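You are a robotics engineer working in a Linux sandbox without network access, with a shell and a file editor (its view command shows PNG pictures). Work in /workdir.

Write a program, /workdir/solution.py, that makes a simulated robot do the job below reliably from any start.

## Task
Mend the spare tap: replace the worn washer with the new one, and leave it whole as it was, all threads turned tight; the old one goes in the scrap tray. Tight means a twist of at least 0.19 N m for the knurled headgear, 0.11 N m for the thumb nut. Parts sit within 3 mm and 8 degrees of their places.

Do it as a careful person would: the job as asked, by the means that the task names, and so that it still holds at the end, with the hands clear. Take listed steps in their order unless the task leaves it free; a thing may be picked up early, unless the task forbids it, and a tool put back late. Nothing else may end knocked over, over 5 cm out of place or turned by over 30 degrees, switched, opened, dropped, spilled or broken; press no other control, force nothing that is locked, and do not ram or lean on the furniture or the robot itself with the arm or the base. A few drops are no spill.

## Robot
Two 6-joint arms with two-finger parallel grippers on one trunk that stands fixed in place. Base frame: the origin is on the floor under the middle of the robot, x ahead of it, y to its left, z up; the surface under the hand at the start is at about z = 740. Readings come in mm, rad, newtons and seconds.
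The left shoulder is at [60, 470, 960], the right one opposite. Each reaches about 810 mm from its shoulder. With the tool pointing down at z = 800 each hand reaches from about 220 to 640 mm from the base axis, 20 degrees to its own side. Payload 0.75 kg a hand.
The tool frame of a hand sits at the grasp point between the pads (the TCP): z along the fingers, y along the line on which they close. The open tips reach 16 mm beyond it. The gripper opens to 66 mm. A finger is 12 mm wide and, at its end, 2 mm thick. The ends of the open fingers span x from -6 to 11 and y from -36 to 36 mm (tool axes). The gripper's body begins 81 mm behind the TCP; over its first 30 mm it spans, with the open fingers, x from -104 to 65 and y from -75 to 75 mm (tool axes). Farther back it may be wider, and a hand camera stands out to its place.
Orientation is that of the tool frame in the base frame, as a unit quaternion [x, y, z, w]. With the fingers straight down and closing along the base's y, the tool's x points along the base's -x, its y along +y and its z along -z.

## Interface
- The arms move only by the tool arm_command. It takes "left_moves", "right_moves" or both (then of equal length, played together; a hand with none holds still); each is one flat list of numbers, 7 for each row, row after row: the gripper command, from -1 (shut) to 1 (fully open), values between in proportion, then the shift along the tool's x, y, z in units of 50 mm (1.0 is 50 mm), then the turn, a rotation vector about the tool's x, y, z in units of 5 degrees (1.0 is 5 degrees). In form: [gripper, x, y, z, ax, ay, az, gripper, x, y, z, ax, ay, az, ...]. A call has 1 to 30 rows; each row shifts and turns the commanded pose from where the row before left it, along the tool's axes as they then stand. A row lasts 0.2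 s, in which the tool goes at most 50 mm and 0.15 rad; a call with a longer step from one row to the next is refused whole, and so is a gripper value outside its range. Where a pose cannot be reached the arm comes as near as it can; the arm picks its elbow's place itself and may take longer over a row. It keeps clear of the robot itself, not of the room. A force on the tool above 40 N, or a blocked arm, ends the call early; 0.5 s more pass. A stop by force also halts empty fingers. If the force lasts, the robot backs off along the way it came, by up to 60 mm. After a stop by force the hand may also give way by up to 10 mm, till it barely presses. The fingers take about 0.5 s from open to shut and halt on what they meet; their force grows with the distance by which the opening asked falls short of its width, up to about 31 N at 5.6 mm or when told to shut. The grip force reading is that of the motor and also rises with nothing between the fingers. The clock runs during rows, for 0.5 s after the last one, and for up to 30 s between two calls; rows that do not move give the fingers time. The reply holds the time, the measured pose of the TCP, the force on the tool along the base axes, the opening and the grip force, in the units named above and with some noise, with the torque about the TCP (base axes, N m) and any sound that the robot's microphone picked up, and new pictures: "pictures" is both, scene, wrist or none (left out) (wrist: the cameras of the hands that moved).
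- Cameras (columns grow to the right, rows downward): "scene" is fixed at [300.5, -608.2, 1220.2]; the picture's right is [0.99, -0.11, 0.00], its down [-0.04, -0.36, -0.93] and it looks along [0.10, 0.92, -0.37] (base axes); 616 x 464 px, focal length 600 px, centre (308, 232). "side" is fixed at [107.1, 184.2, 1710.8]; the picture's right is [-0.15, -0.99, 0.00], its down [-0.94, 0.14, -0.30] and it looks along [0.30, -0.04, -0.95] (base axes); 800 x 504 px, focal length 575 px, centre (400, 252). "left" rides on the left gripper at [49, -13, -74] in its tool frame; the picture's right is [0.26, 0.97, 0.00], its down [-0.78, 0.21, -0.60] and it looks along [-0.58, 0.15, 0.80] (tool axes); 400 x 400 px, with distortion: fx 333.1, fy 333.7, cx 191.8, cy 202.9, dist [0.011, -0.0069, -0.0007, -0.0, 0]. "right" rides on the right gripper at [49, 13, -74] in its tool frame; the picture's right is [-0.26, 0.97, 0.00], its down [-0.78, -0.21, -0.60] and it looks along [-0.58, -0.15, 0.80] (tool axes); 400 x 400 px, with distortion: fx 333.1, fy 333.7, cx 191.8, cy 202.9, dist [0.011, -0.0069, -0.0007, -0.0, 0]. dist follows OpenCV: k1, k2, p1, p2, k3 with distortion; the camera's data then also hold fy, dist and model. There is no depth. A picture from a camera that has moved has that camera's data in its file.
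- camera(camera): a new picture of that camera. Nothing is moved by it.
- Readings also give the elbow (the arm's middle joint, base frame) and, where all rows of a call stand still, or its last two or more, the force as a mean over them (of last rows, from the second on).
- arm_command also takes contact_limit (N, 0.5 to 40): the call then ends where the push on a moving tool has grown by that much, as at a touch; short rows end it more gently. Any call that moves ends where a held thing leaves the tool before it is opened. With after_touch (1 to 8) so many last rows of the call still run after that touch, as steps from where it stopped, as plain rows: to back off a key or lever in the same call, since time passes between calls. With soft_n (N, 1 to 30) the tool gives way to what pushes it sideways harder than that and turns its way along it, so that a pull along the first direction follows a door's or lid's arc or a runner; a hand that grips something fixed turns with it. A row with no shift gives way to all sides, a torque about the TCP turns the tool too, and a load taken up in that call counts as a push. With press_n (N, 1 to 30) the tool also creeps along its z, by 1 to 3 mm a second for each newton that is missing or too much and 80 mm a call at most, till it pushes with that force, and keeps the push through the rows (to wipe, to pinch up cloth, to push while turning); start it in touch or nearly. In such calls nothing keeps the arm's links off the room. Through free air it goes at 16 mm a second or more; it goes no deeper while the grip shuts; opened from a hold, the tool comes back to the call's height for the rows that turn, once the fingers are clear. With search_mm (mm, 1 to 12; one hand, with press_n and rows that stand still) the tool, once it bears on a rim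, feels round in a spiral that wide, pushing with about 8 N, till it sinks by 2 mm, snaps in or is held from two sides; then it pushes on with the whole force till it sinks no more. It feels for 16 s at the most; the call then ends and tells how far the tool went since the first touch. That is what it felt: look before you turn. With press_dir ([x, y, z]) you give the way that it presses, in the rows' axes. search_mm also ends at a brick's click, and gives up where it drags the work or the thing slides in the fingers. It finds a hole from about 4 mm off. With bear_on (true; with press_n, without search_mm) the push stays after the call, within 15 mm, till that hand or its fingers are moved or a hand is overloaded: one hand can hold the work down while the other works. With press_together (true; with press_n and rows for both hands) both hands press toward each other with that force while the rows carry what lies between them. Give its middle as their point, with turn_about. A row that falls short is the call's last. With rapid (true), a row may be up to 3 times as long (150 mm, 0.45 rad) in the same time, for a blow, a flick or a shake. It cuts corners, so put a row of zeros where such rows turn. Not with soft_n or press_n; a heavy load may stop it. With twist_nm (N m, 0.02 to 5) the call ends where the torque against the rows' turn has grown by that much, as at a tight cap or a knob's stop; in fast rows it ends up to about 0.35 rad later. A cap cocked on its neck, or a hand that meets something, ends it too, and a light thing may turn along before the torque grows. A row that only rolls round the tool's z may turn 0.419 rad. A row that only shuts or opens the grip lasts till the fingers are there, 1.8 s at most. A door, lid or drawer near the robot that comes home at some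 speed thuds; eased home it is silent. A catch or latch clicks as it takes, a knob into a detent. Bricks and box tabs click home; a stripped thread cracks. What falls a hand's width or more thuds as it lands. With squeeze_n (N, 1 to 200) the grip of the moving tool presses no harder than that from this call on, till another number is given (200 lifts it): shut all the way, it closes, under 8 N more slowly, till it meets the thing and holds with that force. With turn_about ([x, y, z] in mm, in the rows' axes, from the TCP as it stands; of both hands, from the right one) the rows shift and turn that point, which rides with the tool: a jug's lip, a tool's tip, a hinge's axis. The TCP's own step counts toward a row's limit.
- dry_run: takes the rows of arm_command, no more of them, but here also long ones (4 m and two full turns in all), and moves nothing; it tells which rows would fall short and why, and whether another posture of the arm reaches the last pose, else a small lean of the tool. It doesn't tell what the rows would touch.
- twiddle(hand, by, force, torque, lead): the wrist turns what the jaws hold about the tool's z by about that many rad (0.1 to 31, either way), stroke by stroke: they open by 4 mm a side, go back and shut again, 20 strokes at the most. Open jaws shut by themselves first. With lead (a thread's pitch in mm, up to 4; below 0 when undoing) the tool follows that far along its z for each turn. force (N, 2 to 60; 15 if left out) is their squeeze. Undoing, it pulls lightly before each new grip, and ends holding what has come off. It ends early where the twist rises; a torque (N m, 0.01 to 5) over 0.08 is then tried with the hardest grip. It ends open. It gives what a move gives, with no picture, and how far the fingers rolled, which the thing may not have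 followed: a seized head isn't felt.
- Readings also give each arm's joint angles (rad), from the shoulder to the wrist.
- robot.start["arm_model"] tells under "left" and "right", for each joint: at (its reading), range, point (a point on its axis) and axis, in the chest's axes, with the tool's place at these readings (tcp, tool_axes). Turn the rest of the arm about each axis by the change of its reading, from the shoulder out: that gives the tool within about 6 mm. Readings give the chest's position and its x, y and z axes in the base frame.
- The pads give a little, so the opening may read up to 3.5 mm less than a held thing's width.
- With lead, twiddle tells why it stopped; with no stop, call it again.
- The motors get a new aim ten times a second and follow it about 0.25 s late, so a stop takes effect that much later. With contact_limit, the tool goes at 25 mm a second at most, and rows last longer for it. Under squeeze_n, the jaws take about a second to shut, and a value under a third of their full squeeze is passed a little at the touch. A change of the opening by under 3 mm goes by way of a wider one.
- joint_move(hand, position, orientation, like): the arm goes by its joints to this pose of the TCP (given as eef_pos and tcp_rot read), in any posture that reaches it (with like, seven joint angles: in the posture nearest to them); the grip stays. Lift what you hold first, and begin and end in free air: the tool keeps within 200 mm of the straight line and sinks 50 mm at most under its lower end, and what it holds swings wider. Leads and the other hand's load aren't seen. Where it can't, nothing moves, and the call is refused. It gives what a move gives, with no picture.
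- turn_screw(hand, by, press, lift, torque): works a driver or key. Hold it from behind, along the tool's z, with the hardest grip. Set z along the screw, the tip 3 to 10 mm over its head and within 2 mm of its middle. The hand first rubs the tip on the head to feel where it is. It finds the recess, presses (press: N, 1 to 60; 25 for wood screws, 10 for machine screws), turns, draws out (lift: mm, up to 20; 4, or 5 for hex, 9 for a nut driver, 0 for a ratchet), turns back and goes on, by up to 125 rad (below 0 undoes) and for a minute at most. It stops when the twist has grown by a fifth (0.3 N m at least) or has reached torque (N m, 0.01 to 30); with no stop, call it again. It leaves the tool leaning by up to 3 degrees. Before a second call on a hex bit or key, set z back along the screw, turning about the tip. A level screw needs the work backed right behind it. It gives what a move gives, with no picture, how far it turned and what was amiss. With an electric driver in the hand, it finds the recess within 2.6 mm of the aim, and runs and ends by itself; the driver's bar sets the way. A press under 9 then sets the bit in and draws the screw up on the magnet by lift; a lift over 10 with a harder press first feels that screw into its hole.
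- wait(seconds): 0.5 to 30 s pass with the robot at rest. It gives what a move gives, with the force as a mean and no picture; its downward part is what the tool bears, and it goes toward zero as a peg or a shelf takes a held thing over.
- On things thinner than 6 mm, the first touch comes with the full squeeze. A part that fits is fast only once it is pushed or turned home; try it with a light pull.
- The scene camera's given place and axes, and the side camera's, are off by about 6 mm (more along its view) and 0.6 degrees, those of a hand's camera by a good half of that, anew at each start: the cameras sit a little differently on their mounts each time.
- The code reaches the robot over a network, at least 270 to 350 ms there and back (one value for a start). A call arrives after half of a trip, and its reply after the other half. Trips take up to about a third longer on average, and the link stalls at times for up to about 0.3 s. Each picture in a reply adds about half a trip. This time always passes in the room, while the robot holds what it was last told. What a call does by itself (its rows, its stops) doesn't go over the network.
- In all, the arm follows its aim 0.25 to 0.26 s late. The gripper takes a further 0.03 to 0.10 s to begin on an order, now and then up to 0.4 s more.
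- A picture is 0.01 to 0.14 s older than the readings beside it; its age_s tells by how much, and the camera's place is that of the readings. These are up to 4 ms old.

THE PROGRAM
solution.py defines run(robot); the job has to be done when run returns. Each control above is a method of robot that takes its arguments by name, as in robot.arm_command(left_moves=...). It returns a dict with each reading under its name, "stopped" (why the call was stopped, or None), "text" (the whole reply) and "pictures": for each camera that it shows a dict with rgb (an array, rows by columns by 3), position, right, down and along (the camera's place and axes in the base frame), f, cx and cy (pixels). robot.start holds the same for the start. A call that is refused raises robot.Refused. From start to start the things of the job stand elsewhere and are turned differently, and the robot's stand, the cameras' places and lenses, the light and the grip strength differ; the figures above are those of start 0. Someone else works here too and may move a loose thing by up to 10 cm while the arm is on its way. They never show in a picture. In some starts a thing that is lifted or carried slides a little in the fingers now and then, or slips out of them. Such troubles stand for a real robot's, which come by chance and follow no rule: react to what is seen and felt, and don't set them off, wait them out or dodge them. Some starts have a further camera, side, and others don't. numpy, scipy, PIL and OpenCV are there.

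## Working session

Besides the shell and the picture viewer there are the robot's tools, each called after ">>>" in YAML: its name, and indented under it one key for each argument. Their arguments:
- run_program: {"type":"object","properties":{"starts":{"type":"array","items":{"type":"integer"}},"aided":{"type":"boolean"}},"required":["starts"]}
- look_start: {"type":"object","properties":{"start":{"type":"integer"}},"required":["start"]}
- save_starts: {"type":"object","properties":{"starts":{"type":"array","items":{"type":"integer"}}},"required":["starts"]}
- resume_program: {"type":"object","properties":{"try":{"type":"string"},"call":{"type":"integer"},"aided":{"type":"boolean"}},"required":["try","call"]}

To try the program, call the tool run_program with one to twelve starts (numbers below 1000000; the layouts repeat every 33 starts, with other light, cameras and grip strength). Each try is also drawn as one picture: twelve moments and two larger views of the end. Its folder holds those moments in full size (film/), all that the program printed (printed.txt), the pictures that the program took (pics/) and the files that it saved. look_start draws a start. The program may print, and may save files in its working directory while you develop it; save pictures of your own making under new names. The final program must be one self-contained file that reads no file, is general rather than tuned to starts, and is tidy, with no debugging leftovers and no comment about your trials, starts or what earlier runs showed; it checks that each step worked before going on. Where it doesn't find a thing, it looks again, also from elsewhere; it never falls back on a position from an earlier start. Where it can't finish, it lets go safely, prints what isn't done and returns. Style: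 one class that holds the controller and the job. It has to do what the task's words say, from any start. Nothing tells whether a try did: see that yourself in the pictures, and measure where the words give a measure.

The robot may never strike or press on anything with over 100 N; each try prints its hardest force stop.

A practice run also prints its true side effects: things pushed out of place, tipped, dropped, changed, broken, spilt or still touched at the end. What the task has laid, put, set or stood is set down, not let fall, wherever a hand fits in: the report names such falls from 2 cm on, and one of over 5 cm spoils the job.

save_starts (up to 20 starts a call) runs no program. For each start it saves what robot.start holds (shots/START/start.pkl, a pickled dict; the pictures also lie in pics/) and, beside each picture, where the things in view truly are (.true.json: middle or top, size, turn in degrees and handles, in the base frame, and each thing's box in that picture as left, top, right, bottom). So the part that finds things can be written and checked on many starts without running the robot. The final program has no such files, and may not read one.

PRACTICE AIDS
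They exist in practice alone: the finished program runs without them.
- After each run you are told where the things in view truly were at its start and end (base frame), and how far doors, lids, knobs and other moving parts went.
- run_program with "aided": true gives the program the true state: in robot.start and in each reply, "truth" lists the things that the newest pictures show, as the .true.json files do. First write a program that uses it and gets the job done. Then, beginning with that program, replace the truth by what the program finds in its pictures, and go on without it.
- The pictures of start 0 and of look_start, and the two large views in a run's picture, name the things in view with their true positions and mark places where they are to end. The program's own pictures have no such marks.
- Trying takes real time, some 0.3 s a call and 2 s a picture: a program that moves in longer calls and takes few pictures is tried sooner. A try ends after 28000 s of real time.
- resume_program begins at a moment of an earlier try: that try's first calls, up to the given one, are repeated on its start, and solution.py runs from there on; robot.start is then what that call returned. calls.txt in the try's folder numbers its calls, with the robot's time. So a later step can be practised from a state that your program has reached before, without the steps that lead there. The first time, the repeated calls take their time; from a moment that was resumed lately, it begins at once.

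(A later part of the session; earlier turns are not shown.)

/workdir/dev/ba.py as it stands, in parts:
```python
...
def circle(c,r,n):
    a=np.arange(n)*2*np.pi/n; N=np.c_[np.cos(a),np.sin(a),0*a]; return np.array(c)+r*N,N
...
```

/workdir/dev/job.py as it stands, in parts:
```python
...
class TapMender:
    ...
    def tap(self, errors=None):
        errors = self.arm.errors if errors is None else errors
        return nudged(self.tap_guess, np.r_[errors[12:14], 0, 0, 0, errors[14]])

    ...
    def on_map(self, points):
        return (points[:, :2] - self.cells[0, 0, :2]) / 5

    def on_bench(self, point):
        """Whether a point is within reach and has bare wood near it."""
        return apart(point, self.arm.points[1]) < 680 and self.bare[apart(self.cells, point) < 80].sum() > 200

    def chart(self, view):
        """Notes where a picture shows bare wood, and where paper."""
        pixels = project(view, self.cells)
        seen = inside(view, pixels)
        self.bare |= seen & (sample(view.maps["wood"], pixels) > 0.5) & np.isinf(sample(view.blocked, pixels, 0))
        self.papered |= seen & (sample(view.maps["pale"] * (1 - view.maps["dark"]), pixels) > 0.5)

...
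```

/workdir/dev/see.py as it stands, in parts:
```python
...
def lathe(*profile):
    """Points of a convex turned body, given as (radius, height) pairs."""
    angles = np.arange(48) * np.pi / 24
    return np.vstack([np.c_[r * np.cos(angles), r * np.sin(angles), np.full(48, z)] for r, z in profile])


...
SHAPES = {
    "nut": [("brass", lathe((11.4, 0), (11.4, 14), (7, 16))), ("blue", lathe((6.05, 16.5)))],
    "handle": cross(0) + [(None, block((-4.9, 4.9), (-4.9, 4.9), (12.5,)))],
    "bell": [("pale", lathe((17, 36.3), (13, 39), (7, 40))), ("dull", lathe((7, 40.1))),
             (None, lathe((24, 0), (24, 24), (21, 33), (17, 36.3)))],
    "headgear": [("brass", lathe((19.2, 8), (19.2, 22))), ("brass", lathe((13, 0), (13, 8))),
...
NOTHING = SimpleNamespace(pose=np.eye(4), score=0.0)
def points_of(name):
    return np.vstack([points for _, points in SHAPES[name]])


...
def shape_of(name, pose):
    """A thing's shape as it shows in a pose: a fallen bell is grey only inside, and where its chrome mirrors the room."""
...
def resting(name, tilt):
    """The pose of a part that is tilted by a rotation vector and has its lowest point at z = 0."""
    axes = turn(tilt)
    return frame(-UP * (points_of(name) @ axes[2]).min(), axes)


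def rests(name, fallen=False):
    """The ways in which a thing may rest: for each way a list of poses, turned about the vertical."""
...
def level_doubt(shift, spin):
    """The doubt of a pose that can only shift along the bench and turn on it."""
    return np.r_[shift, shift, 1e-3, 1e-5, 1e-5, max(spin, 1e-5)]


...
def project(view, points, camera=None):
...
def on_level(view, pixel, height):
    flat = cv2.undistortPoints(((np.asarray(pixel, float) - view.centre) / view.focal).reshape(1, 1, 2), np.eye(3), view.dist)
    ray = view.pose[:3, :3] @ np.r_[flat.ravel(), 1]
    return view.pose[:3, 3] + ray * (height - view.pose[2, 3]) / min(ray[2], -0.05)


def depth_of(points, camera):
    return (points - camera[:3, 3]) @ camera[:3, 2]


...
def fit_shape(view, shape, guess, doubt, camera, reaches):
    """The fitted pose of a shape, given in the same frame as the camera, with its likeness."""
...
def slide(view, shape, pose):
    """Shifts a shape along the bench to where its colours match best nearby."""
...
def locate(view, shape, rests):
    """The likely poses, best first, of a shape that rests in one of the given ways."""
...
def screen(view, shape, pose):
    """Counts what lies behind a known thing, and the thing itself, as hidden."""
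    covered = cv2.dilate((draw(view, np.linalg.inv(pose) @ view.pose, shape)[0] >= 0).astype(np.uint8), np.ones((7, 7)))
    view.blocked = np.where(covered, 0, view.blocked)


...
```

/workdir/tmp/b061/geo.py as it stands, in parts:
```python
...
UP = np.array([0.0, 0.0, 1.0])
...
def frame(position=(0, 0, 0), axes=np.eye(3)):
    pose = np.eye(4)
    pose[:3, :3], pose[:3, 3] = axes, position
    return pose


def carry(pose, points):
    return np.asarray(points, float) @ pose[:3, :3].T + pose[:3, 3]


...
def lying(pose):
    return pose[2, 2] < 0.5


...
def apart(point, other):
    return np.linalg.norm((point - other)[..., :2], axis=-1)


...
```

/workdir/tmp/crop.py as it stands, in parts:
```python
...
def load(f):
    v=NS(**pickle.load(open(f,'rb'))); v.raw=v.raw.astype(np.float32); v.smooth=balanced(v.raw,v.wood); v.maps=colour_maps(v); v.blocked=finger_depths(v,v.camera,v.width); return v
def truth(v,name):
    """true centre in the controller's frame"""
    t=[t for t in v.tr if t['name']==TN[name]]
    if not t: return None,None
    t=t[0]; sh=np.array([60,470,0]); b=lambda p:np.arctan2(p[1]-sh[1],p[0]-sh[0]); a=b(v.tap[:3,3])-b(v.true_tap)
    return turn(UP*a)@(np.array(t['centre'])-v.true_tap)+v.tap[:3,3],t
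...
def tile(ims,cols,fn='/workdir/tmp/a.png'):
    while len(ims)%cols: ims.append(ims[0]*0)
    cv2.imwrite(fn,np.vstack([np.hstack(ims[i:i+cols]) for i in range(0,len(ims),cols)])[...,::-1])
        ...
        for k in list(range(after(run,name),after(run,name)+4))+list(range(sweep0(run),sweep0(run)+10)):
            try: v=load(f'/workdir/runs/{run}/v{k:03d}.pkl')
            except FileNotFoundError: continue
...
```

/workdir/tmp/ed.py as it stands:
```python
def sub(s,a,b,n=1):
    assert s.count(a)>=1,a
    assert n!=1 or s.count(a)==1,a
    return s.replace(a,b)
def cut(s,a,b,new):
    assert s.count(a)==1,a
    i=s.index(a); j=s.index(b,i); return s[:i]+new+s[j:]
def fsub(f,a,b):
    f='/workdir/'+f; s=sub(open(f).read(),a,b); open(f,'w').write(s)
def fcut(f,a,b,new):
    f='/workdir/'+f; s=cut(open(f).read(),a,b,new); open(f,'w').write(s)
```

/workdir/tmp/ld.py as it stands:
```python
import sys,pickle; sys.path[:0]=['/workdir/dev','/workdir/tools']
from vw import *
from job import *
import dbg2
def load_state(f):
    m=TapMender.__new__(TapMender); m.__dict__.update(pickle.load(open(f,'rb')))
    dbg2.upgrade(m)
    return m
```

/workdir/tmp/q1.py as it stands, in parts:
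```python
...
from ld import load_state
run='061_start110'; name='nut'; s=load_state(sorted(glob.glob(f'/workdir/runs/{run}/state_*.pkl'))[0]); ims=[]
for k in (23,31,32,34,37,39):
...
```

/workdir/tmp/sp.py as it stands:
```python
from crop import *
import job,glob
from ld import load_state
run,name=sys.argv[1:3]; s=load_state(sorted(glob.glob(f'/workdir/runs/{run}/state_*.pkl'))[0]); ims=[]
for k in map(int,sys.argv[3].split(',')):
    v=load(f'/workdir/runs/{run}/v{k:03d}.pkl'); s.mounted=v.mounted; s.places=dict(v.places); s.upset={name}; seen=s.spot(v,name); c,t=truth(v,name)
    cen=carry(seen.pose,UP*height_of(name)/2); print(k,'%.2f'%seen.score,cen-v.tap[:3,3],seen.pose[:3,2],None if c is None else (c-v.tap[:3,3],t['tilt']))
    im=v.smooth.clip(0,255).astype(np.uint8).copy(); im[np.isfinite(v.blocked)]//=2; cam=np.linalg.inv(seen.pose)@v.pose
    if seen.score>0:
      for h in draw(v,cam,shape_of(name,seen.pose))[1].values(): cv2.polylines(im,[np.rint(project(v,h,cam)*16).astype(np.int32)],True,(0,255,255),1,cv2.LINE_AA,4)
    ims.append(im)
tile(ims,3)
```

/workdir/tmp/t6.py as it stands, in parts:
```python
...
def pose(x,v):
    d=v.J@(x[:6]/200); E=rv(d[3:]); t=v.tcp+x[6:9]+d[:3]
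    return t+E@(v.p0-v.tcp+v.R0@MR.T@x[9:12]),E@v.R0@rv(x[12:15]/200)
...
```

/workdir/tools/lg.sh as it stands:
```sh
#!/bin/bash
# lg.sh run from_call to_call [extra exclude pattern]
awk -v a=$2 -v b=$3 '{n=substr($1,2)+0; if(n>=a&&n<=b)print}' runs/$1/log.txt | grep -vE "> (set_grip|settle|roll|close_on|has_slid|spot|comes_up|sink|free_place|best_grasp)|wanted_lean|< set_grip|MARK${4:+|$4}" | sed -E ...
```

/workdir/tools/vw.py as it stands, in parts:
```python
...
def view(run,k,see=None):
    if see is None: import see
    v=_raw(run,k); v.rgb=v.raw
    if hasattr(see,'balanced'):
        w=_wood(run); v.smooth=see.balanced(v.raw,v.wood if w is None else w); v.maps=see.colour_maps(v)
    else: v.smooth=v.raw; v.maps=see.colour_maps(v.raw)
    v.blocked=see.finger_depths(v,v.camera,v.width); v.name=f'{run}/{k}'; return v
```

```bash
cd /workdir && tools/lg.sh 066_start9 0 1000 "· trim|move|> stayed|> recover|> back_off" | grep -v "score=0.00} $" | cut -c1-130 | awk '!/look/ || ++n%6==0' | head -150
```

```text
138 > put_on bell
138 > fetch bell
138 > approach bell
139 > search bell
141 < spot {pose=<[-32.76 138.77 24.] y-65 l[24.59 -51.75]> score=0.66} 
143 < spot {pose=<[-31.14 110.44 31.72] y64 l[23.52 47.75]> score=0.66} 
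145 < spot {pose=<[-16.27 117.57 37.65] y164 l[-41.11 11.65]> score=0.72} 
147 < spot {pose=<[-175.83 -28.92 31.72] y-177 l[-53.17 -2.38]> score=0.19} 
149 < spot {pose=<[-33.38 112.14 24.] y73 l[16.91 54.74]> score=0.77} 
149 < best_grasp <[-27.33 131.73 32.58] y-107 l[-11.75 -38.03]> 
153 look 37 bell [-24.4 117.1] z-7.0 y-149.0 t131
153 refit 37 {pose=<[-33.58 106. 24.] y80 l[10.22 56.38]> score=0.24}
153 < spot {pose=<[34.89 181.82 31.72] y-101 l[-10.17 -52.24]> score=0.52} 
153 > search bell
157 < spot {pose=<[-34.5 138.78 24.] y-60 l[28.93 -49.45]> score=0.64} 
159 < spot {pose=<[202.2 68.02 -0.] y0 l[-0. -0.]> score=0.52} 
161 < spot {pose=<[-27.04 137.1 24.] y-81 l[9.02 -56.58]> score=0.64} 
163 < spot {pose=<[-174.05 72.04 31.72] y-178 l[-53.19 -1.99]> score=0.23} 
165 < spot {pose=<[-33.71 112.35 24.] y73 l[17.13 54.67]> score=0.57} 
168 look 43 bell [-24.4 117.1] z-7.0 y-149.0 t131
168 < spot {pose=<[-151.69 -134.18 31.72] y-49 l[35.22 -39.91]> score=0.28} 
172 < spot {pose=<[54.19 115.57 37.65] y-7 l[42.38 -5.46]> score=0.62} 
174 < spot {pose=<[-22.45 129.13 31.72] y-79 l[10.17 -52.24]> score=0.54} 
177 < spot {pose=<[25.6 195.18 40.1] y180 l[-0. -0.]> score=0.69} 
179 < spot {pose=<[-38.99 116.46 31.72] y50 l[34. 40.95]> score=0.52} 
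181 look 49 bell [-24.4 117.1] z-7.0 y-149.0 t131
181 < spot {pose=<[-13.21 127.76 24.] y-171 l[-56.59 -8.99]> score=0.47} 
183 < spot {pose=<[-181.7 -185.3 31.72] y-179 l[-53.22 -0.62]> score=0.24} 
185 < spot {pose=<[-9.82 138.03 24.] y-168 l[-55.98 -12.19]> score=0.74} 
185 < stayed False 
185 < best_grasp <[-25.8 140.94 32.07] y102 l[5.42 -24.89]> 
189 refit 52 {pose=<[-8.19 134.26 24.] y-164 l[-55.09 -15.74]> score=0.60}
189 < spot {pose=<[-30.22 128.99 37.65] y-57 l[23.53 -35.66]> score=0.66} 
189 < stayed False 
189 < best_grasp <[-26.99 117.72 37.23] y-147 l[7.32 4.83]> 
194 refit 53 {pose=<[-30.86 128.43 37.65] y-58 l[22.9 -36.07]> score=0.79}
194 < spot {pose=<[-30.86 128.43 37.65] y-58 l[22.9 -36.07]> score=0.67} 
194 < stayed True 
194 < approach <[-395.3 -148. -731.38] y90 l[42.22 8.77]> 
198 refit 54 {pose=<[-30.4 128.17 37.65] y-61 l[20.5 -37.49]> score=0.76}
201 X close_on the fingers missed the bell
201 X fetch the fingers missed the bell
201 X put_on the fingers missed the bell
202 look 55 bell [-37.3 143.2] z0.0 y-170.0 t179
203 > put_on bell
203 > fetch bell
203 > approach bell
204 < best_grasp <[-18.62 122.95 34.67] y32 l[-27.88 -17.7]> 
208 refit 56 {pose=<[-30.86 128.43 37.65] y-58 l[22.9 -36.07]> score=0.00}
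208 < spot {pose=<[-36.23 144.76 40.1] y-180 l[-0. 0.]> score=0.84} 
208 < stayed False 
208 < best_grasp <[-36.23 151. 33.17] y90 l[0. -25.48]> 
212 refit 57 {pose=<[-35.86 144.8 40.1] y-180 l[-0. -0.]> score=0.96}
212 < spot {pose=<[-35.86 144.8 40.1] y-180 l[-0. -0.]> score=0.84} 
212 < stayed True 
212 < approach <[-388.16 -150.73 -733.07] y90 l[0. 25.48]> 
217 refit 58 {pose=<[-35.91 144.61 40.1] y180 l[0. 0.]> score=0.90}
219 < close_on in_hand [8.8 0.4 -2.45] tilt [-25.37 0.13] part <[-35.91 144.61 40.1] y180 l[0. 0.]> w 46.7 
220 refit 59 {pose=<[-35.44 145.13 40.1] y180 l[0. -0.]> score=0.94}
222 look 60 bell [-34.3 143.2] z25.0 y-170.0 t180
222 X put_on the bell needs a better grip
225 > put_on bell
225 > set_aside
225 > stand_on_bench
225 < free_place (array([355., 305., 740.]), np.float64(0.5369673230963573)) 
225 > look_past [355. 305. 740.] 0.54
227 > stand [355. 305. 740.] 0.54
229 > let_down [355. 305. 740.] 0.54
233 < sink 1.72 
235 > fetch bell
235 > approach bell
236 < best_grasp <[-30.43 162.5 20.] y46 l[0. 0.]> 
240 refit 64 {pose=<[-31.82 161.06 -0.] y119 l[0. 0.]> score=0.00}
240 < spot {pose=<[-19.61 166.12 40.1] y-180 l[0. 0.]> score=0.70} 
240 < stayed False 
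240 < best_grasp <[-25.85 166.12 33.17] y-180 l[25.48 0.]> 
245 look 65 bell [-14.1 175.1] z-9.0 y126.0 t112
245 refit 65 {pose=<[-17.63 166.52 40.1] y-180 l[0. 0.]> score=0.48}
245 < spot {pose=<[-27.47 168.99 31.72] y23 l[48.84 21.16]> score=0.56} 
245 > search bell
249 < spot {pose=<[-19.52 165.2 37.65] y48 l[28.37 31.95]> score=0.51} 
251 < spot {pose=<[0.55 180.97 31.72] y-152 l[-46.87 -25.23]> score=0.75} 
253 < spot {pose=<[19.33 134.91 24.] y-80 l[10.35 -56.35]> score=0.49} 
255 < spot {pose=<[-175.46 70.88 31.72] y175 l[-52.99 4.99]> score=0.22} 
257 < spot {pose=<[-26.32 168.43 24.] y30 l[49.71 28.49]> score=0.59} 
257 < stayed False 
257 < best_grasp <[-15.35 172.4 35.5] y28 l[29.08 15.65]> 
261 look 71 bell [-14.1 175.1] z-9.0 y126.0 t112
261 refit 71 {pose=<[-1.21 177.78 31.72] y-170 l[-52.35 -9.59]> score=0.24}
261 < spot {pose=<[-25.79 163.46 -0.] y-0 l[0. -0.]> score=0.54} 
261 > search bell
265 < spot {pose=<[-19.67 165.56 37.65] y47 l[29.12 31.26]> score=0.52} 
267 < spot {pose=<[0.57 181.58 31.72] y-150 l[-46.25 -26.34]> score=0.55} 
269 < spot {pose=<[19.83 134.52 24.] y-81 l[9.38 -56.52]> score=0.50} 
271 < spot {pose=<[-54.74 -286.98 24.] y-89 l[0.97 -57.29]> score=0.26} 
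273 < spot {pose=<[-26.06 168.01 24.] y29 l[49.88 28.2]> score=0.61} 
276 look 77 bell [-14.1 175.1] z-9.0 y126.0 t112
276 < spot {pose=<[-120.54 -56.09 24.] y-178 l[-57.27 -1.77]> score=0.30} 
278 < spot {pose=<[80.23 143.4 24.] y-98 l[-8.41 -56.68]> score=0.44} 
280 < spot {pose=<[53.69 115.18 37.65] y-7 l[42.4 -5.31]> score=0.53} 
282 < spot {pose=<[-153.12 -40.03 24.] y88 l[1.54 57.28]> score=0.44} 
285 < spot {pose=<[25.32 194.94 40.1] y180 l[-0. -0.]> score=0.52} 
287 < spot {pose=<[-6.19 174.43 37.65] y-167 l[-41.56 -9.89]> score=0.34} 
289 look 83 bell [-14.1 175.1] z-9.0 y126.0 t112
289 < spot {pose=<[-162.93 166.81 24.] y180 l[-57.29 0.41]> score=0.22} 
291 < spot {pose=<[-181.36 -182.26 31.72] y-179 l[-53.22 -0.99]> score=0.24} 
293 < spot {pose=<[-26.81 168.13 31.72] y32 l[45.36 27.85]> score=0.53} 
295 < spot {pose=<[176.44 -25.45 24.] y-0 l[57.29 -0.48]> score=0.51} 
297 < spot {pose=<[-0.97 184.47 31.72] y-134 l[-36.66 -38.58]> score=0.52} 
299 < spot {pose=<[-174.86 47.59 24.] y-91 l[-0.53 -57.29]> score=0.25} 
301 look 89 bell [-14.1 175.1] z-9.0 y126.0 t112
301 < spot {pose=<[-175.61 -25.77 31.72] y175 l[-53.04 4.49]> score=0.19} 
303 < spot {pose=<[-24.05 168.39 24.] y29 l[49.91 28.14]> score=0.53} 
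303 < stayed False 
303 < best_grasp <[-9.4 177.43 33.32] y-151 l[-28.75 -16.26]> 
307 refit 91 {pose=<[-35.53 163.4 24.] y29 l[50.23 27.57]> score=0.51}
307 < spot {pose=<[-35.53 163.4 24.] y29 l[50.23 27.57]> score=0.39} 
307 > search bell
311 < spot {pose=<[200.01 4.95 37.65] y-111 l[-15.59 -39.78]> score=0.41} 
313 < spot {pose=<[202.06 68.24 -0.] y0 l[-0. 0.]> score=0.52} 
315 < spot {pose=<[19.53 134.97 24.] y-81 l[9.3 -56.54]> score=0.49} 
317 look 95 bell [-14.1 175.1] z-9.0 y126.0 t112
317 < spot {pose=<[-175.15 61.42 31.72] y175 l[-52.98 5.06]> score=0.22} 
319 < spot {pose=<[211.55 6.18 31.72] y-111 l[-18.69 -49.84]> score=0.41} 
322 < spot {pose=<[-151.54 -133.03 31.72] y-48 l[35.57 -39.59]> score=0.28} 
324 < spot {pose=<[73.97 143.45 24.] y-83 l[6.52 -56.92]> score=0.45} 
326 < spot {pose=<[54.05 115.73 37.65] y-6 l[42.5 -4.37]> score=0.55} 
328 < spot {pose=<[-152.89 -39.47 24.] y88 l[1.53 57.28]> score=0.44} 
331 look 101 bell [-14.1 175.1] z-9.0 y126.0 t112
331 < spot {pose=<[24.03 104.51 24.] y90 l[0.4 57.29]> score=0.54} 
333 < spot {pose=<[-1.9 175.93 31.72] y-164 l[-51.14 -14.75]> score=0.32} 
335 < spot {pose=<[-163.21 154.62 24.] y180 l[-57.29 0.32]> score=0.20} 
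337 < spot {pose=<[-181.52 -187.54 31.72] y-179 l[-53.21 -1.19]> score=0.24} 
339 < spot {pose=<[204.32 186.71 31.72] y15 l[51.31 14.15]> score=0.32} 
341 < spot {pose=<[204.32 -9.49 31.72] y-119 l[-26.04 -46.42]> score=0.52} 
343 look 107 bell [-14.1 175.1] z-9.0 y126.0 t112
343 < spot {pose=<[0.31 182.49 31.72] y-141 l[-41.57 -33.24]> score=0.51} 
345 < spot {pose=<[-175.28 47.77 24.] y-90 l[-0.09 -57.3]> score=0.25} 
347 < spot {pose=<[-174.43 16.89 24.] y-179 l[-57.28 -1.39]> score=0.21} 
349 < spot {pose=<[189.07 188.5 24.] y1 l[57.29 0.51]> score=0.38} 
349 < stayed False 
349 < best_grasp <[70.08 114.08 36.58] y-6 l[-17.23 1.77]> 
352 refit 111 {pose=<[54.05 115.73 37.65] y-6 l[42.5 -4.37]> score=0.00}
352 < spot {pose=<[200. 173.06 31.72] y34 l[44.08 29.83]> score=0.31} 
352 > search bell
355 < spot {pose=<[199.52 -9.44 37.65] y-111 l[-15.51 -39.81]> score=0.44} 
357 look 113 bell [-14.1 175.1] z-9.0 y126.0 t112
357 < spot {pose=<[201.95 68.16 -0.] y0 l[0. -0.]> score=0.52} 
359 < spot {pose=<[19.3 135.06 24.] y-80 l[10.35 -56.35]> score=0.49} 
361 < spot {pose=<[-179.17 -217.95 31.72] y-175 l[-53.04 -4.45]> score=0.19} 
```

```bash
cd /workdir/tmp && cat > q2.py <<'E'
from crop import *
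import job,glob
from ld import load_state
name='bell'; ims=[]
for run,ks in (('066_start9',(32,33,34,36,37,52,53,64,65,66,67,68,70,71,91)),('065_start23',(41,))):
  s=load_state(sorted(glob.glob(f'/workdir/runs/{run}/state_*.pkl'))[0])
  for k in ks:
    v=load(f'/workdir/runs/{run}/v{k:03d}.pkl'); c,t=truth(v,name)
    p=project(v,c); z=50*333/depth_of(c,v.pose); M=np.array([[100/z,0,100-p[0]*100/z],[0,100/z,100-p[1]*100/z]])
    im=cv2.warpAffine(v.smooth,M,(200,200),flags=cv2.INTER_CUBIC).clip(0,255).astype(np.uint8)
    cv2.putText(im,f'{k} t{t["tilt"]} y{t["yaw"]}',(2,12),0,0.45,(255,255,0),1)
    b=cv2.warpAffine(np.dstack([v.maps['grey']*255,v.maps['wood']*255,v.maps['blue']*255]).astype(np.uint8),M,(200,200))
    ims+=[im,b]
tile(ims,8)
E
python q2.py
```

```text
(no output)
```

View /workdir/tmp/a.png

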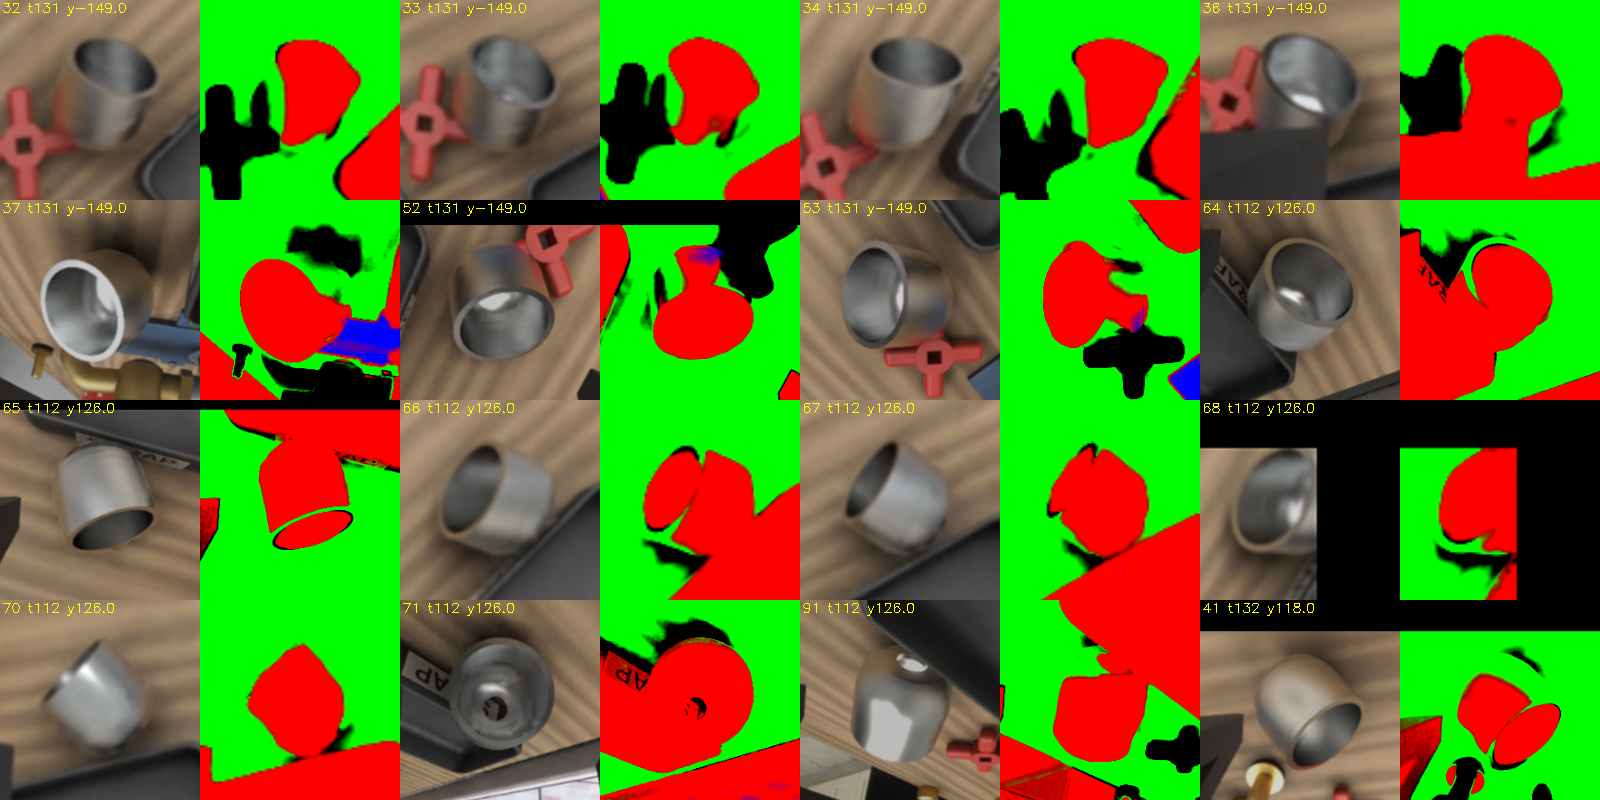

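```bash
cd /workdir/tmp && cat > e5.py <<'E'
from ed import *
fcut('dev/job.py','    def on_bench(self, point):','    def chart(','''    def on_bench(self, name, point):
        """Whether a point is within reach and has bare wood near it: very near for the bell, as the room is grey too."""
        radius, cells = (40, 90) if name == "bell" else (80, 200)
        return apart(point, self.arm.points[1]) < 680 and self.bare[apart(self.cells, point) < radius].sum() > cells

''')
fsub('dev/job.py','''        return max([seen for seen in sightings if self.on_bench(seen.pose[:3, 3])] + [NOTHING], key=lambda seen: seen.score)
''','''        sightings = [seen for seen in sightings if self.on_bench(name, seen.pose[:3, 3])]
        return max(sightings + [NOTHING], key=lambda seen: seen.score)
''')
E
python e5.py && python sp.py 065_start23 bell 41,42,43; python sp.py 066_start9 bell 32,33,34,35,36,37,52,53,64,65,66,67,68,70,71,91,92,93
```

```text
41 0.67 [-147.61  -94.25   20.05] [-0. -0.  1.] (array([  45.32, -135.04,   25.  ]), 132)
42 0.78 [-149.35 -151.6    20.05] [-0.  0.  1.] (array([  45.32, -135.04,   25.  ]), 132)
43 0.18 [-173.26 -182.93   24.  ] [-1.   -0.01 -0.  ] (array([  45.32, -135.04,   25.  ]), 132)
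32 0.65 [-24.1 120.6  24. ] [ 0.43 -0.9   0.  ] (array([-24.39, 117.13,  25.  ]), 131)
33 0.66 [-22.91 127.15  24.3 ] [ 0.41  0.83 -0.37] (array([-24.39, 117.13,  25.  ]), 131)
34 0.72 [-30.66 121.63  24.29] [-0.72  0.2  -0.67] (array([-24.39, 117.13,  25.  ]), 131)
35 0.00 [ -52.93 -266.21   20.05] [0. 0. 1.] (array([-24.39, 117.13,  25.  ]), 131)
36 0.77 [-27.46 131.29  24.  ] [ 0.3   0.96 -0.  ] (array([-24.39, 117.13,  25.  ]), 131)
37 0.26 [-39.92 173.57  20.05] [ 0. -0.  1.] (array([-24.39, 117.13,  25.  ]), 131)
52 0.66 [-21.99 116.51  24.29] [ 0.41 -0.62 -0.67] (array([-24.39, 117.13,  25.  ]), 131)
53 0.67 [-22.85 115.78  24.29] [ 0.4  -0.63 -0.67] (array([-24.39, 117.13,  25.  ]), 131)
64 0.70 [-19.61 166.13  20.05] [ 0.  0. -1.] (array([-14.08, 175.08,  25.  ]), 112)
65 0.56 [-10.32 176.35  24.3 ] [ 0.86  0.36 -0.37] (array([-14.08, 175.08,  25.  ]), 112)
66 0.71 [ -9.58 176.38  24.29] [ 0.5   0.56 -0.67] (array([-14.08, 175.08,  25.  ]), 112)
67 0.75 [-15.92 172.23  24.3 ] [-0.83 -0.43 -0.37] (array([-14.08, 175.08,  25.  ]), 112)
68 0.57 [-27.08 163.76  24.3 ] [-0.78 -0.51 -0.37] (array([-14.08, 175.08,  25.  ]), 112)
70 0.79 [ -8.92 178.4   24.  ] [0.87 0.5  0.  ] (array([-14.08, 175.08,  25.  ]), 112)
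71 0.54 [-25.79 163.46  20.05] [ 0. -0.  1.] (array([-14.08, 175.08,  25.  ]), 112)
91 0.39 [-18.17 173.03  24.  ] [0.86 0.51 0.  ] (array([-14.08, 175.08,  25.  ]), 112)
92 0.72 [ -9.22 176.11  24.29] [ 0.52  0.53 -0.67] (array([-14.08, 175.08,  25.  ]), 112)
93 0.75 [ -5.6  174.26  24.29] [ 0.74 -0.05 -0.67] (array([-14.08, 175.08,  25.  ]), 112)
```

View /workdir/tmp/a.png

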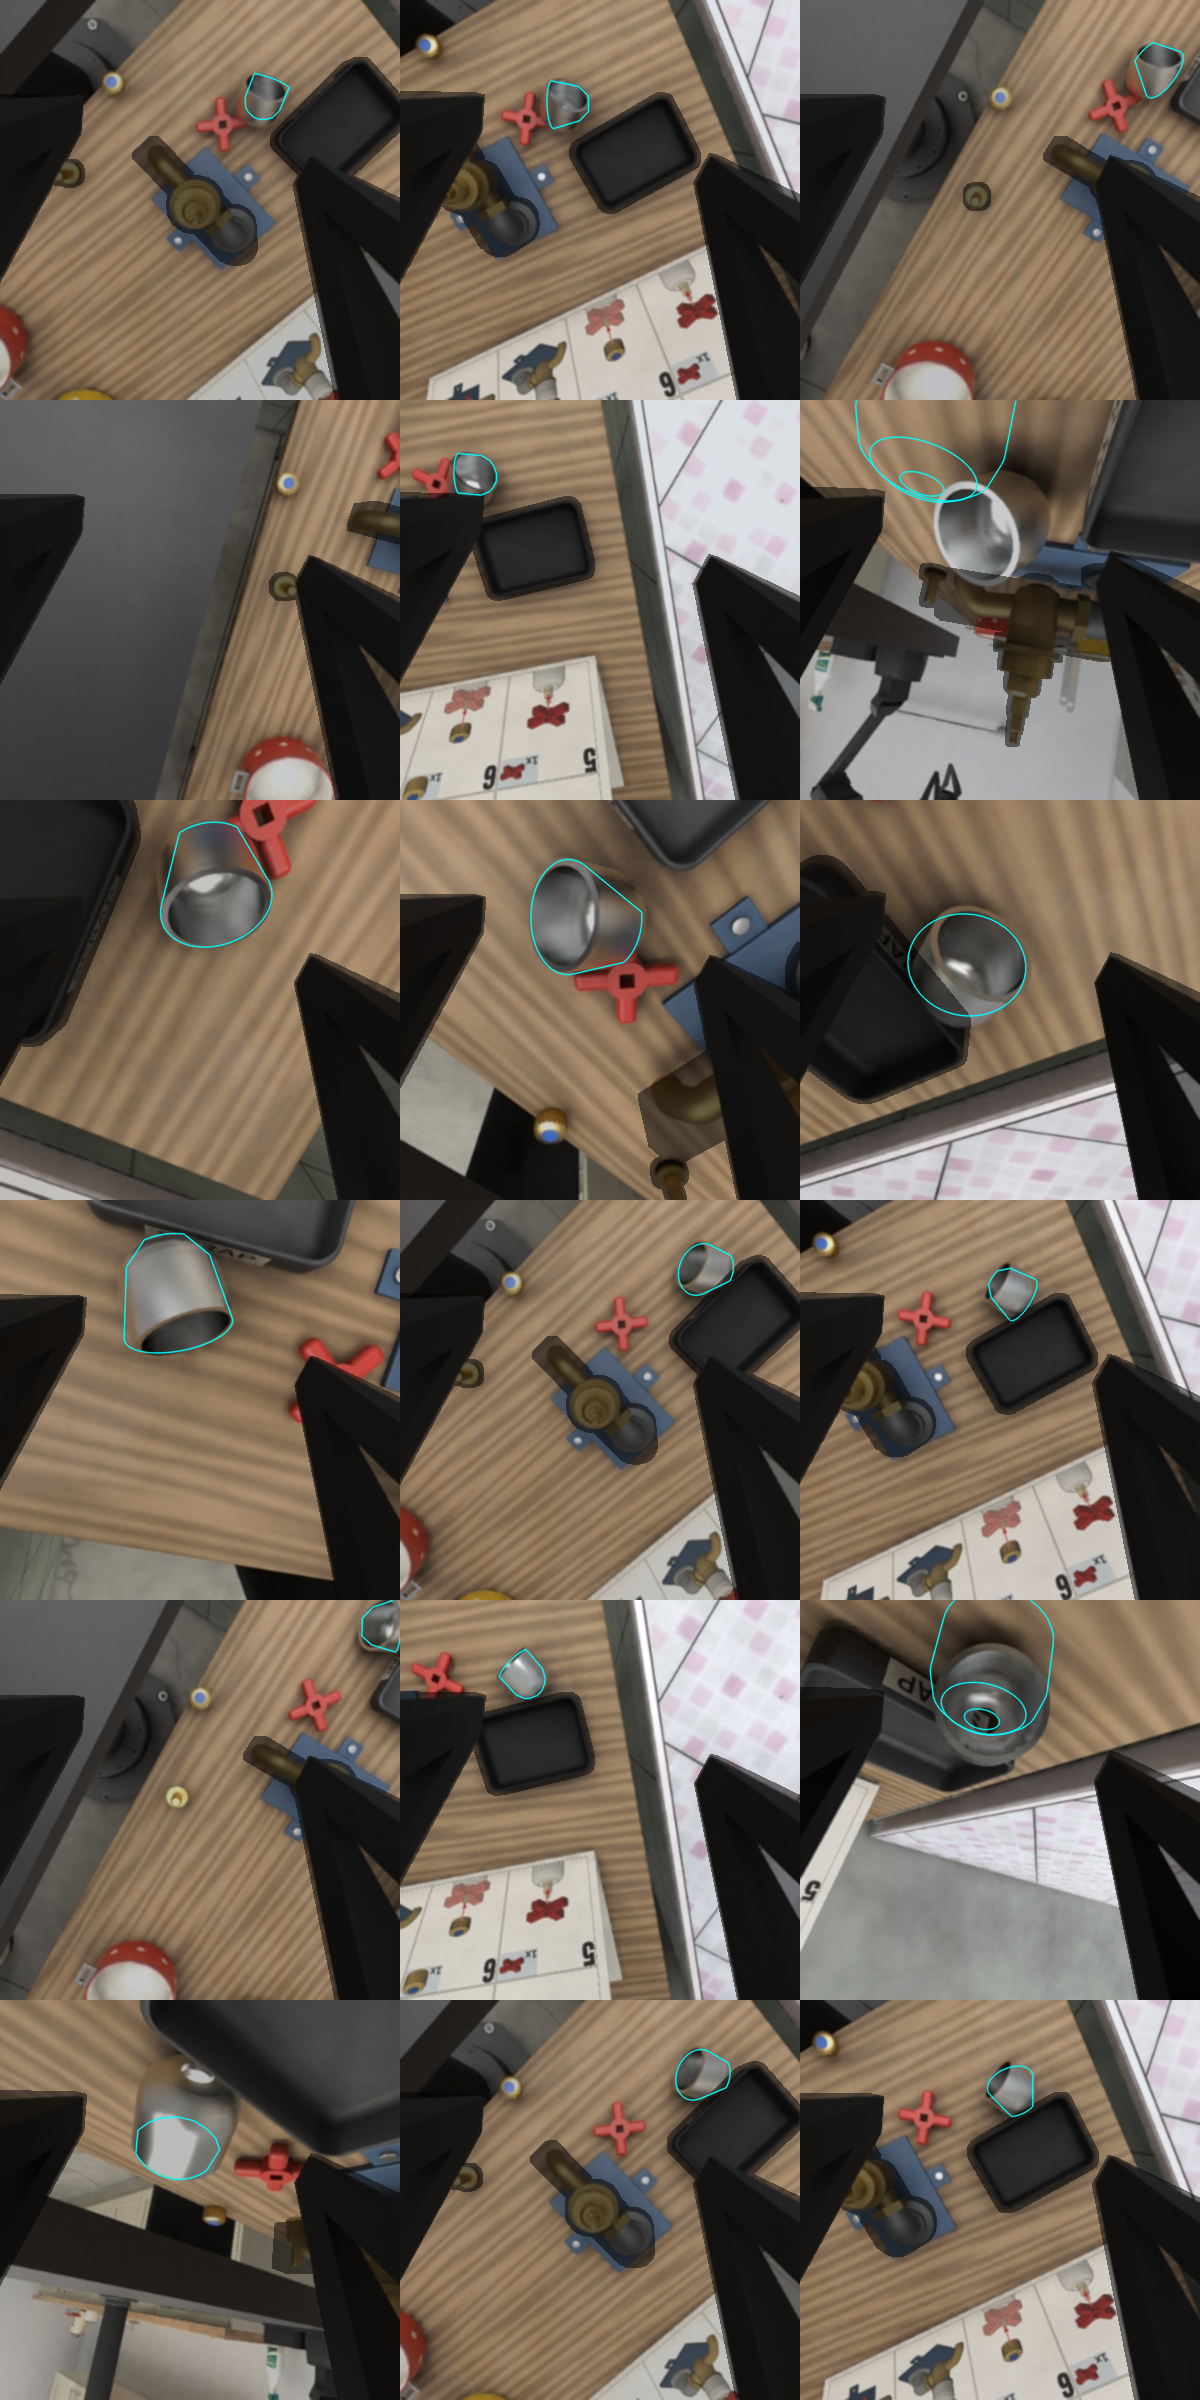

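```bash
cd /workdir/tmp && cat >> sp.py <<'E'
E
python sp.py 065_start23 bell 41,42 && python - <<'E'
import sys; sys.path[:0]=['/workdir/tmp']
from crop import *
from ld import load_state
import glob
s=load_state(sorted(glob.glob('/workdir/runs/065_start23/state_*.pkl'))[-1])
im=np.dstack([s.bare*255,s.papered*255,s.bare*0]).astype(np.uint8); print(s.tap()[:3,3])
im=cv2.resize(im,None,fx=4,fy=4,interpolation=cv2.INTER_NEAREST)
for p in ([-147.6,-94,0],[-149,-151,0]):
    q=s.on_map((s.tap()[:3,3]+p)[None])[0]*4; cv2.circle(im,tuple(np.rint(q).astype(int)),6,(255,255,255),-1)
a=cv2.imread('/workdir/tmp/a.png'); out=np.zeros((760,800+560,3),np.uint8); out[:400,:800]=a[:,:800]; out[:,800:]=im
cv2.imwrite('/workdir/tmp/a.png',out)
E
```

```text
41 0.67 [-147.61  -94.25   20.05] [-0. -0.  1.] (array([  45.32, -135.04,   25.  ]), 132)
42 0.78 [-149.35 -151.6    20.05] [-0.  0.  1.] (array([  45.32, -135.04,   25.  ]), 132)
[354.94 158.54 740.  ]
```

View /workdir/tmp/a.png

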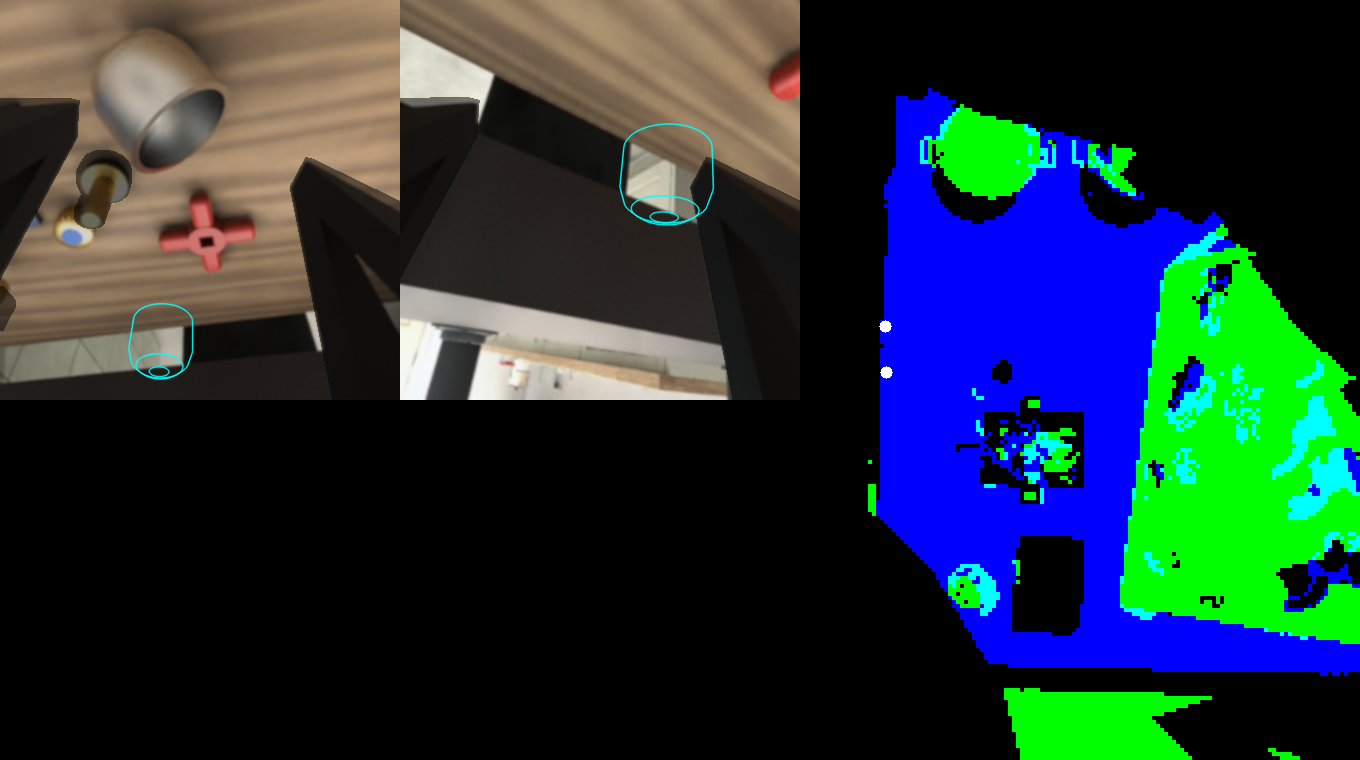

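```bash
cd /workdir/tmp && cat ev2.py | head -40 && cp ../dev/see.py see_069.py && cp ../dev/job.py job_069.py && cat > e6.py <<'E'
from ed import *
fcut('dev/see.py','def shape_of(name, pose):','def resting(','''def shape_of(name, pose, view):
    """A thing's shape as it shows in a view: a fallen bell is grey only inside, and where its chrome mirrors the room."""
    if name != "bell" or not lying(pose):
        return SHAPES[name]
    points = lathe((24, 0), (24, 12), (24, 24), (21, 33), (17, 36.3), (13, 39))
    normals = points - np.outer(points[:, 2].clip(0, 24) - points[:, 2].clip(24) + 24, UP)
    normals /= np.linalg.norm(normals, axis=1, keepdims=True)
    sight = carry(np.linalg.inv(pose), view.pose[:3, 3]) - 20 * UP
    sight /= np.linalg.norm(sight)
    mirrored = 2 * (normals @ sight)[:, None] * normals - sight
    flank = points[(mirrored @ pose[2, :3] > SKY) & (normals @ sight > 0)]
    pieces = [flank] * (len(flank) > 12) + [lathe((22.5, 0))] * int(sight[2] < -0.1)
    return [("grey", piece) for piece in pieces or [points]]
SKY=-0.1

''')
fsub('dev/see.py','fit_shape(view, shape_of(name, pose), pose, doubt','fit_shape(view, shape_of(name, pose, view), pose, doubt')
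fcut('dev/see.py','def locate(','def screen(','''def locate(view, name, rests):
    """The likely poses, best first, of a thing that rests in one of the given ways."""
    colour, points = ("grey", points_of(name)) if name == "bell" and lying(rests[0]) else SHAPES[name][0]
    middle = carry(rests[0], points.mean(0))
    size = 0.25 * np.ptp(points, axis=0).max() * view.focal[0] / (view.pose[2, 3] - middle[2])
    colour = view.maps[colour] * np.isinf(view.blocked).astype(np.float32)
    heat = cv2.GaussianBlur(colour, (0, 0), size) - 0.7 * cv2.GaussianBlur(colour, (0, 0), 3 * size)
    peaks = np.argwhere((heat == ndimage.maximum_filter(heat, int(3 * size) + 1)) & (heat > 0.13))
    found = []
    for pixel in sorted(peaks, key=lambda peak: -heat[tuple(peak)])[:10]:
        spot = on_level(view, pixel[::-1], middle[2])
        starts = [frame((spot - carry(rest, points.mean(0))) * [1, 1, 0]) @ rest for rest in rests]
        score, pose = max((slide(view, shape_of(name, start, view), start) for start in starts), key=lambda result: result[0])
        if score > 0.25:
            shape, doubt = shape_of(name, pose, view), level_doubt(5, 0.15 * (len(rests) > 1))
            found.append(fit_shape(view, shape, slide(view, shape, pose)[1], doubt, view.pose, (6, 3, 2)))
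    return sorted(found, key=lambda sighting: -sighting.score)


''')
fsub('dev/job.py','locate(view, shape_of(name, poses[0]), poses)','locate(view, name, poses)')
fsub('dev/job.py','locate(view, SHAPES["tap"], rests("tap")[0])','locate(view, "tap", rests("tap")[0])')
fsub('dev/dbg2.py','shape_of(name,pose)','shape_of(name,pose,view)')
fsub('tmp/sp.py','shape_of(name,seen.pose)','shape_of(name,seen.pose,v)')
E
python e6.py; python sp.py 065_start23 bell 41; python sp.py 066_start9 bell 32,33,34,36,37,52,53,64,65,66,67,68,70,71,91,92,93,56
```

```text
from crop import *
import job,time
class S(job.TapMender):
    def __init__(s,v,st):
        s.__dict__.update(st); s.mounted=v.mounted; s.places={k:p for k,p in v.places.items()}; s.upset=set(TN)
def one(run,name,ks,verbose=False):
    st=pickle.load(open(sorted(glob.glob(f'/workdir/runs/{run}/state_*.pkl'))[0],'rb')); out=[]
    for k in ks:
        try: v=load(f'/workdir/runs/{run}/v{k:03d}.pkl')
        except FileNotFoundError: continue
        s=S(v,st); s.places.pop(name,None); seen=s.spot(v,name); c,t=truth(v,name)
        cen=carry(seen.pose,UP*height_of(name)/2); tilt=np.degrees(np.arccos(seen.pose[2,2]))
        if seen.score<0.3: out.append('-' if c is not None else '.'); continue
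        d=np.linalg.norm(cen-c) if c is not None else 999
        out.append(f'{seen.score:.2f}/'+(f'{d:.0f}mm,t{tilt:.0f}' if d<25 else 'X'))
        tt=t['tilt'] if t else None
        if t: one.t=(np.round(c-v.tap[:3,3]),t['tilt'])
    return ' '.join(out)
if __name__=='__main__':
  for name in sys.argv[1].split(','):
    for n in sys.argv[2:]:
        run=f'056_start{n}'; k0=after(run,name); one.t=None
        ks=list(range(k0,k0+4))+list(range(sweep0(run),sweep0(run)+10))
        r=one(run,name,ks[:4])+' | '+one(run,name,ks[4:]); print(name[:4],n,one.t and f'{one.t[0]} t{one.t[1]}',r,flush=True)
41 0.67 [-147.61  -94.25   20.05] [-0. -0.  1.] (array([  45.32, -135.04,   25.  ]), 132)
32 0.69 [-21.35 116.98  24.29] [ 0.47 -0.58 -0.67] (array([-24.39, 117.13,  25.  ]), 131)
33 0.73 [-22.53 117.21  24.29] [ 0.39 -0.64 -0.67] (array([-24.39, 117.13,  25.  ]), 131)
34 0.70 [-20.91 117.66  24.29] [ 0.37 -0.65 -0.67] (array([-24.39, 117.13,  25.  ]), 131)
36 0.81 [-24.46 117.14  24.29] [ 0.3  -0.68 -0.67] (array([-24.39, 117.13,  25.  ]), 131)
37 0.35 [-28.58 131.    24.  ] [0.22 0.97 0.  ] (array([-24.39, 117.13,  25.  ]), 131)
52 0.56 [-34.9  124.87  24.3 ] [-0.93 -0.01 -0.37] (array([-24.39, 117.13,  25.  ]), 131)
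53 0.76 [-23.74 116.19  24.29] [ 0.34 -0.66 -0.67] (array([-24.39, 117.13,  25.  ]), 131)
64 0.75 [-10.8 177.6  24.3] [ 0.83  0.42 -0.37] (array([-14.08, 175.08,  25.  ]), 112)
65 0.55 [-14.86 175.77  20.05] [ 0. -0. -1.] (array([-14.08, 175.08,  25.  ]), 112)
66 0.62 [-18.5  167.77  20.05] [ 0.  0. -1.] (array([-14.08, 175.08,  25.  ]), 112)
67 0.78 [-12.76 172.98  20.05] [-0. -0. -1.] (array([-14.08, 175.08,  25.  ]), 112)
68 0.52 [-13.44 167.39  24.  ] [0.95 0.31 0.  ] (array([-14.08, 175.08,  25.  ]), 112)
70 0.75 [ -9.77 176.    20.05] [ 0.  0. -1.] (array([-14.08, 175.08,  25.  ]), 112)
71 0.54 [-25.79 163.46  20.05] [ 0. -0.  1.] (array([-14.08, 175.08,  25.  ]), 112)
91 0.52 [-13.16 174.22  24.3 ] [ 0.82  0.43 -0.37] (array([-14.08, 175.08,  25.  ]), 112)
92 0.62 [-18.41 167.94  20.05] [ 0.  0. -1.] (array([-14.08, 175.08,  25.  ]), 112)
93 0.78 [-13.07 172.78  20.05] [-0.  0. -1.] (array([-14.08, 175.08,  25.  ]), 112)
56 0.56 [-35.1  143.21  20.05] [-0. -0. -1.] (array([-37.25, 143.2 ,  20.  ]), 179)
```

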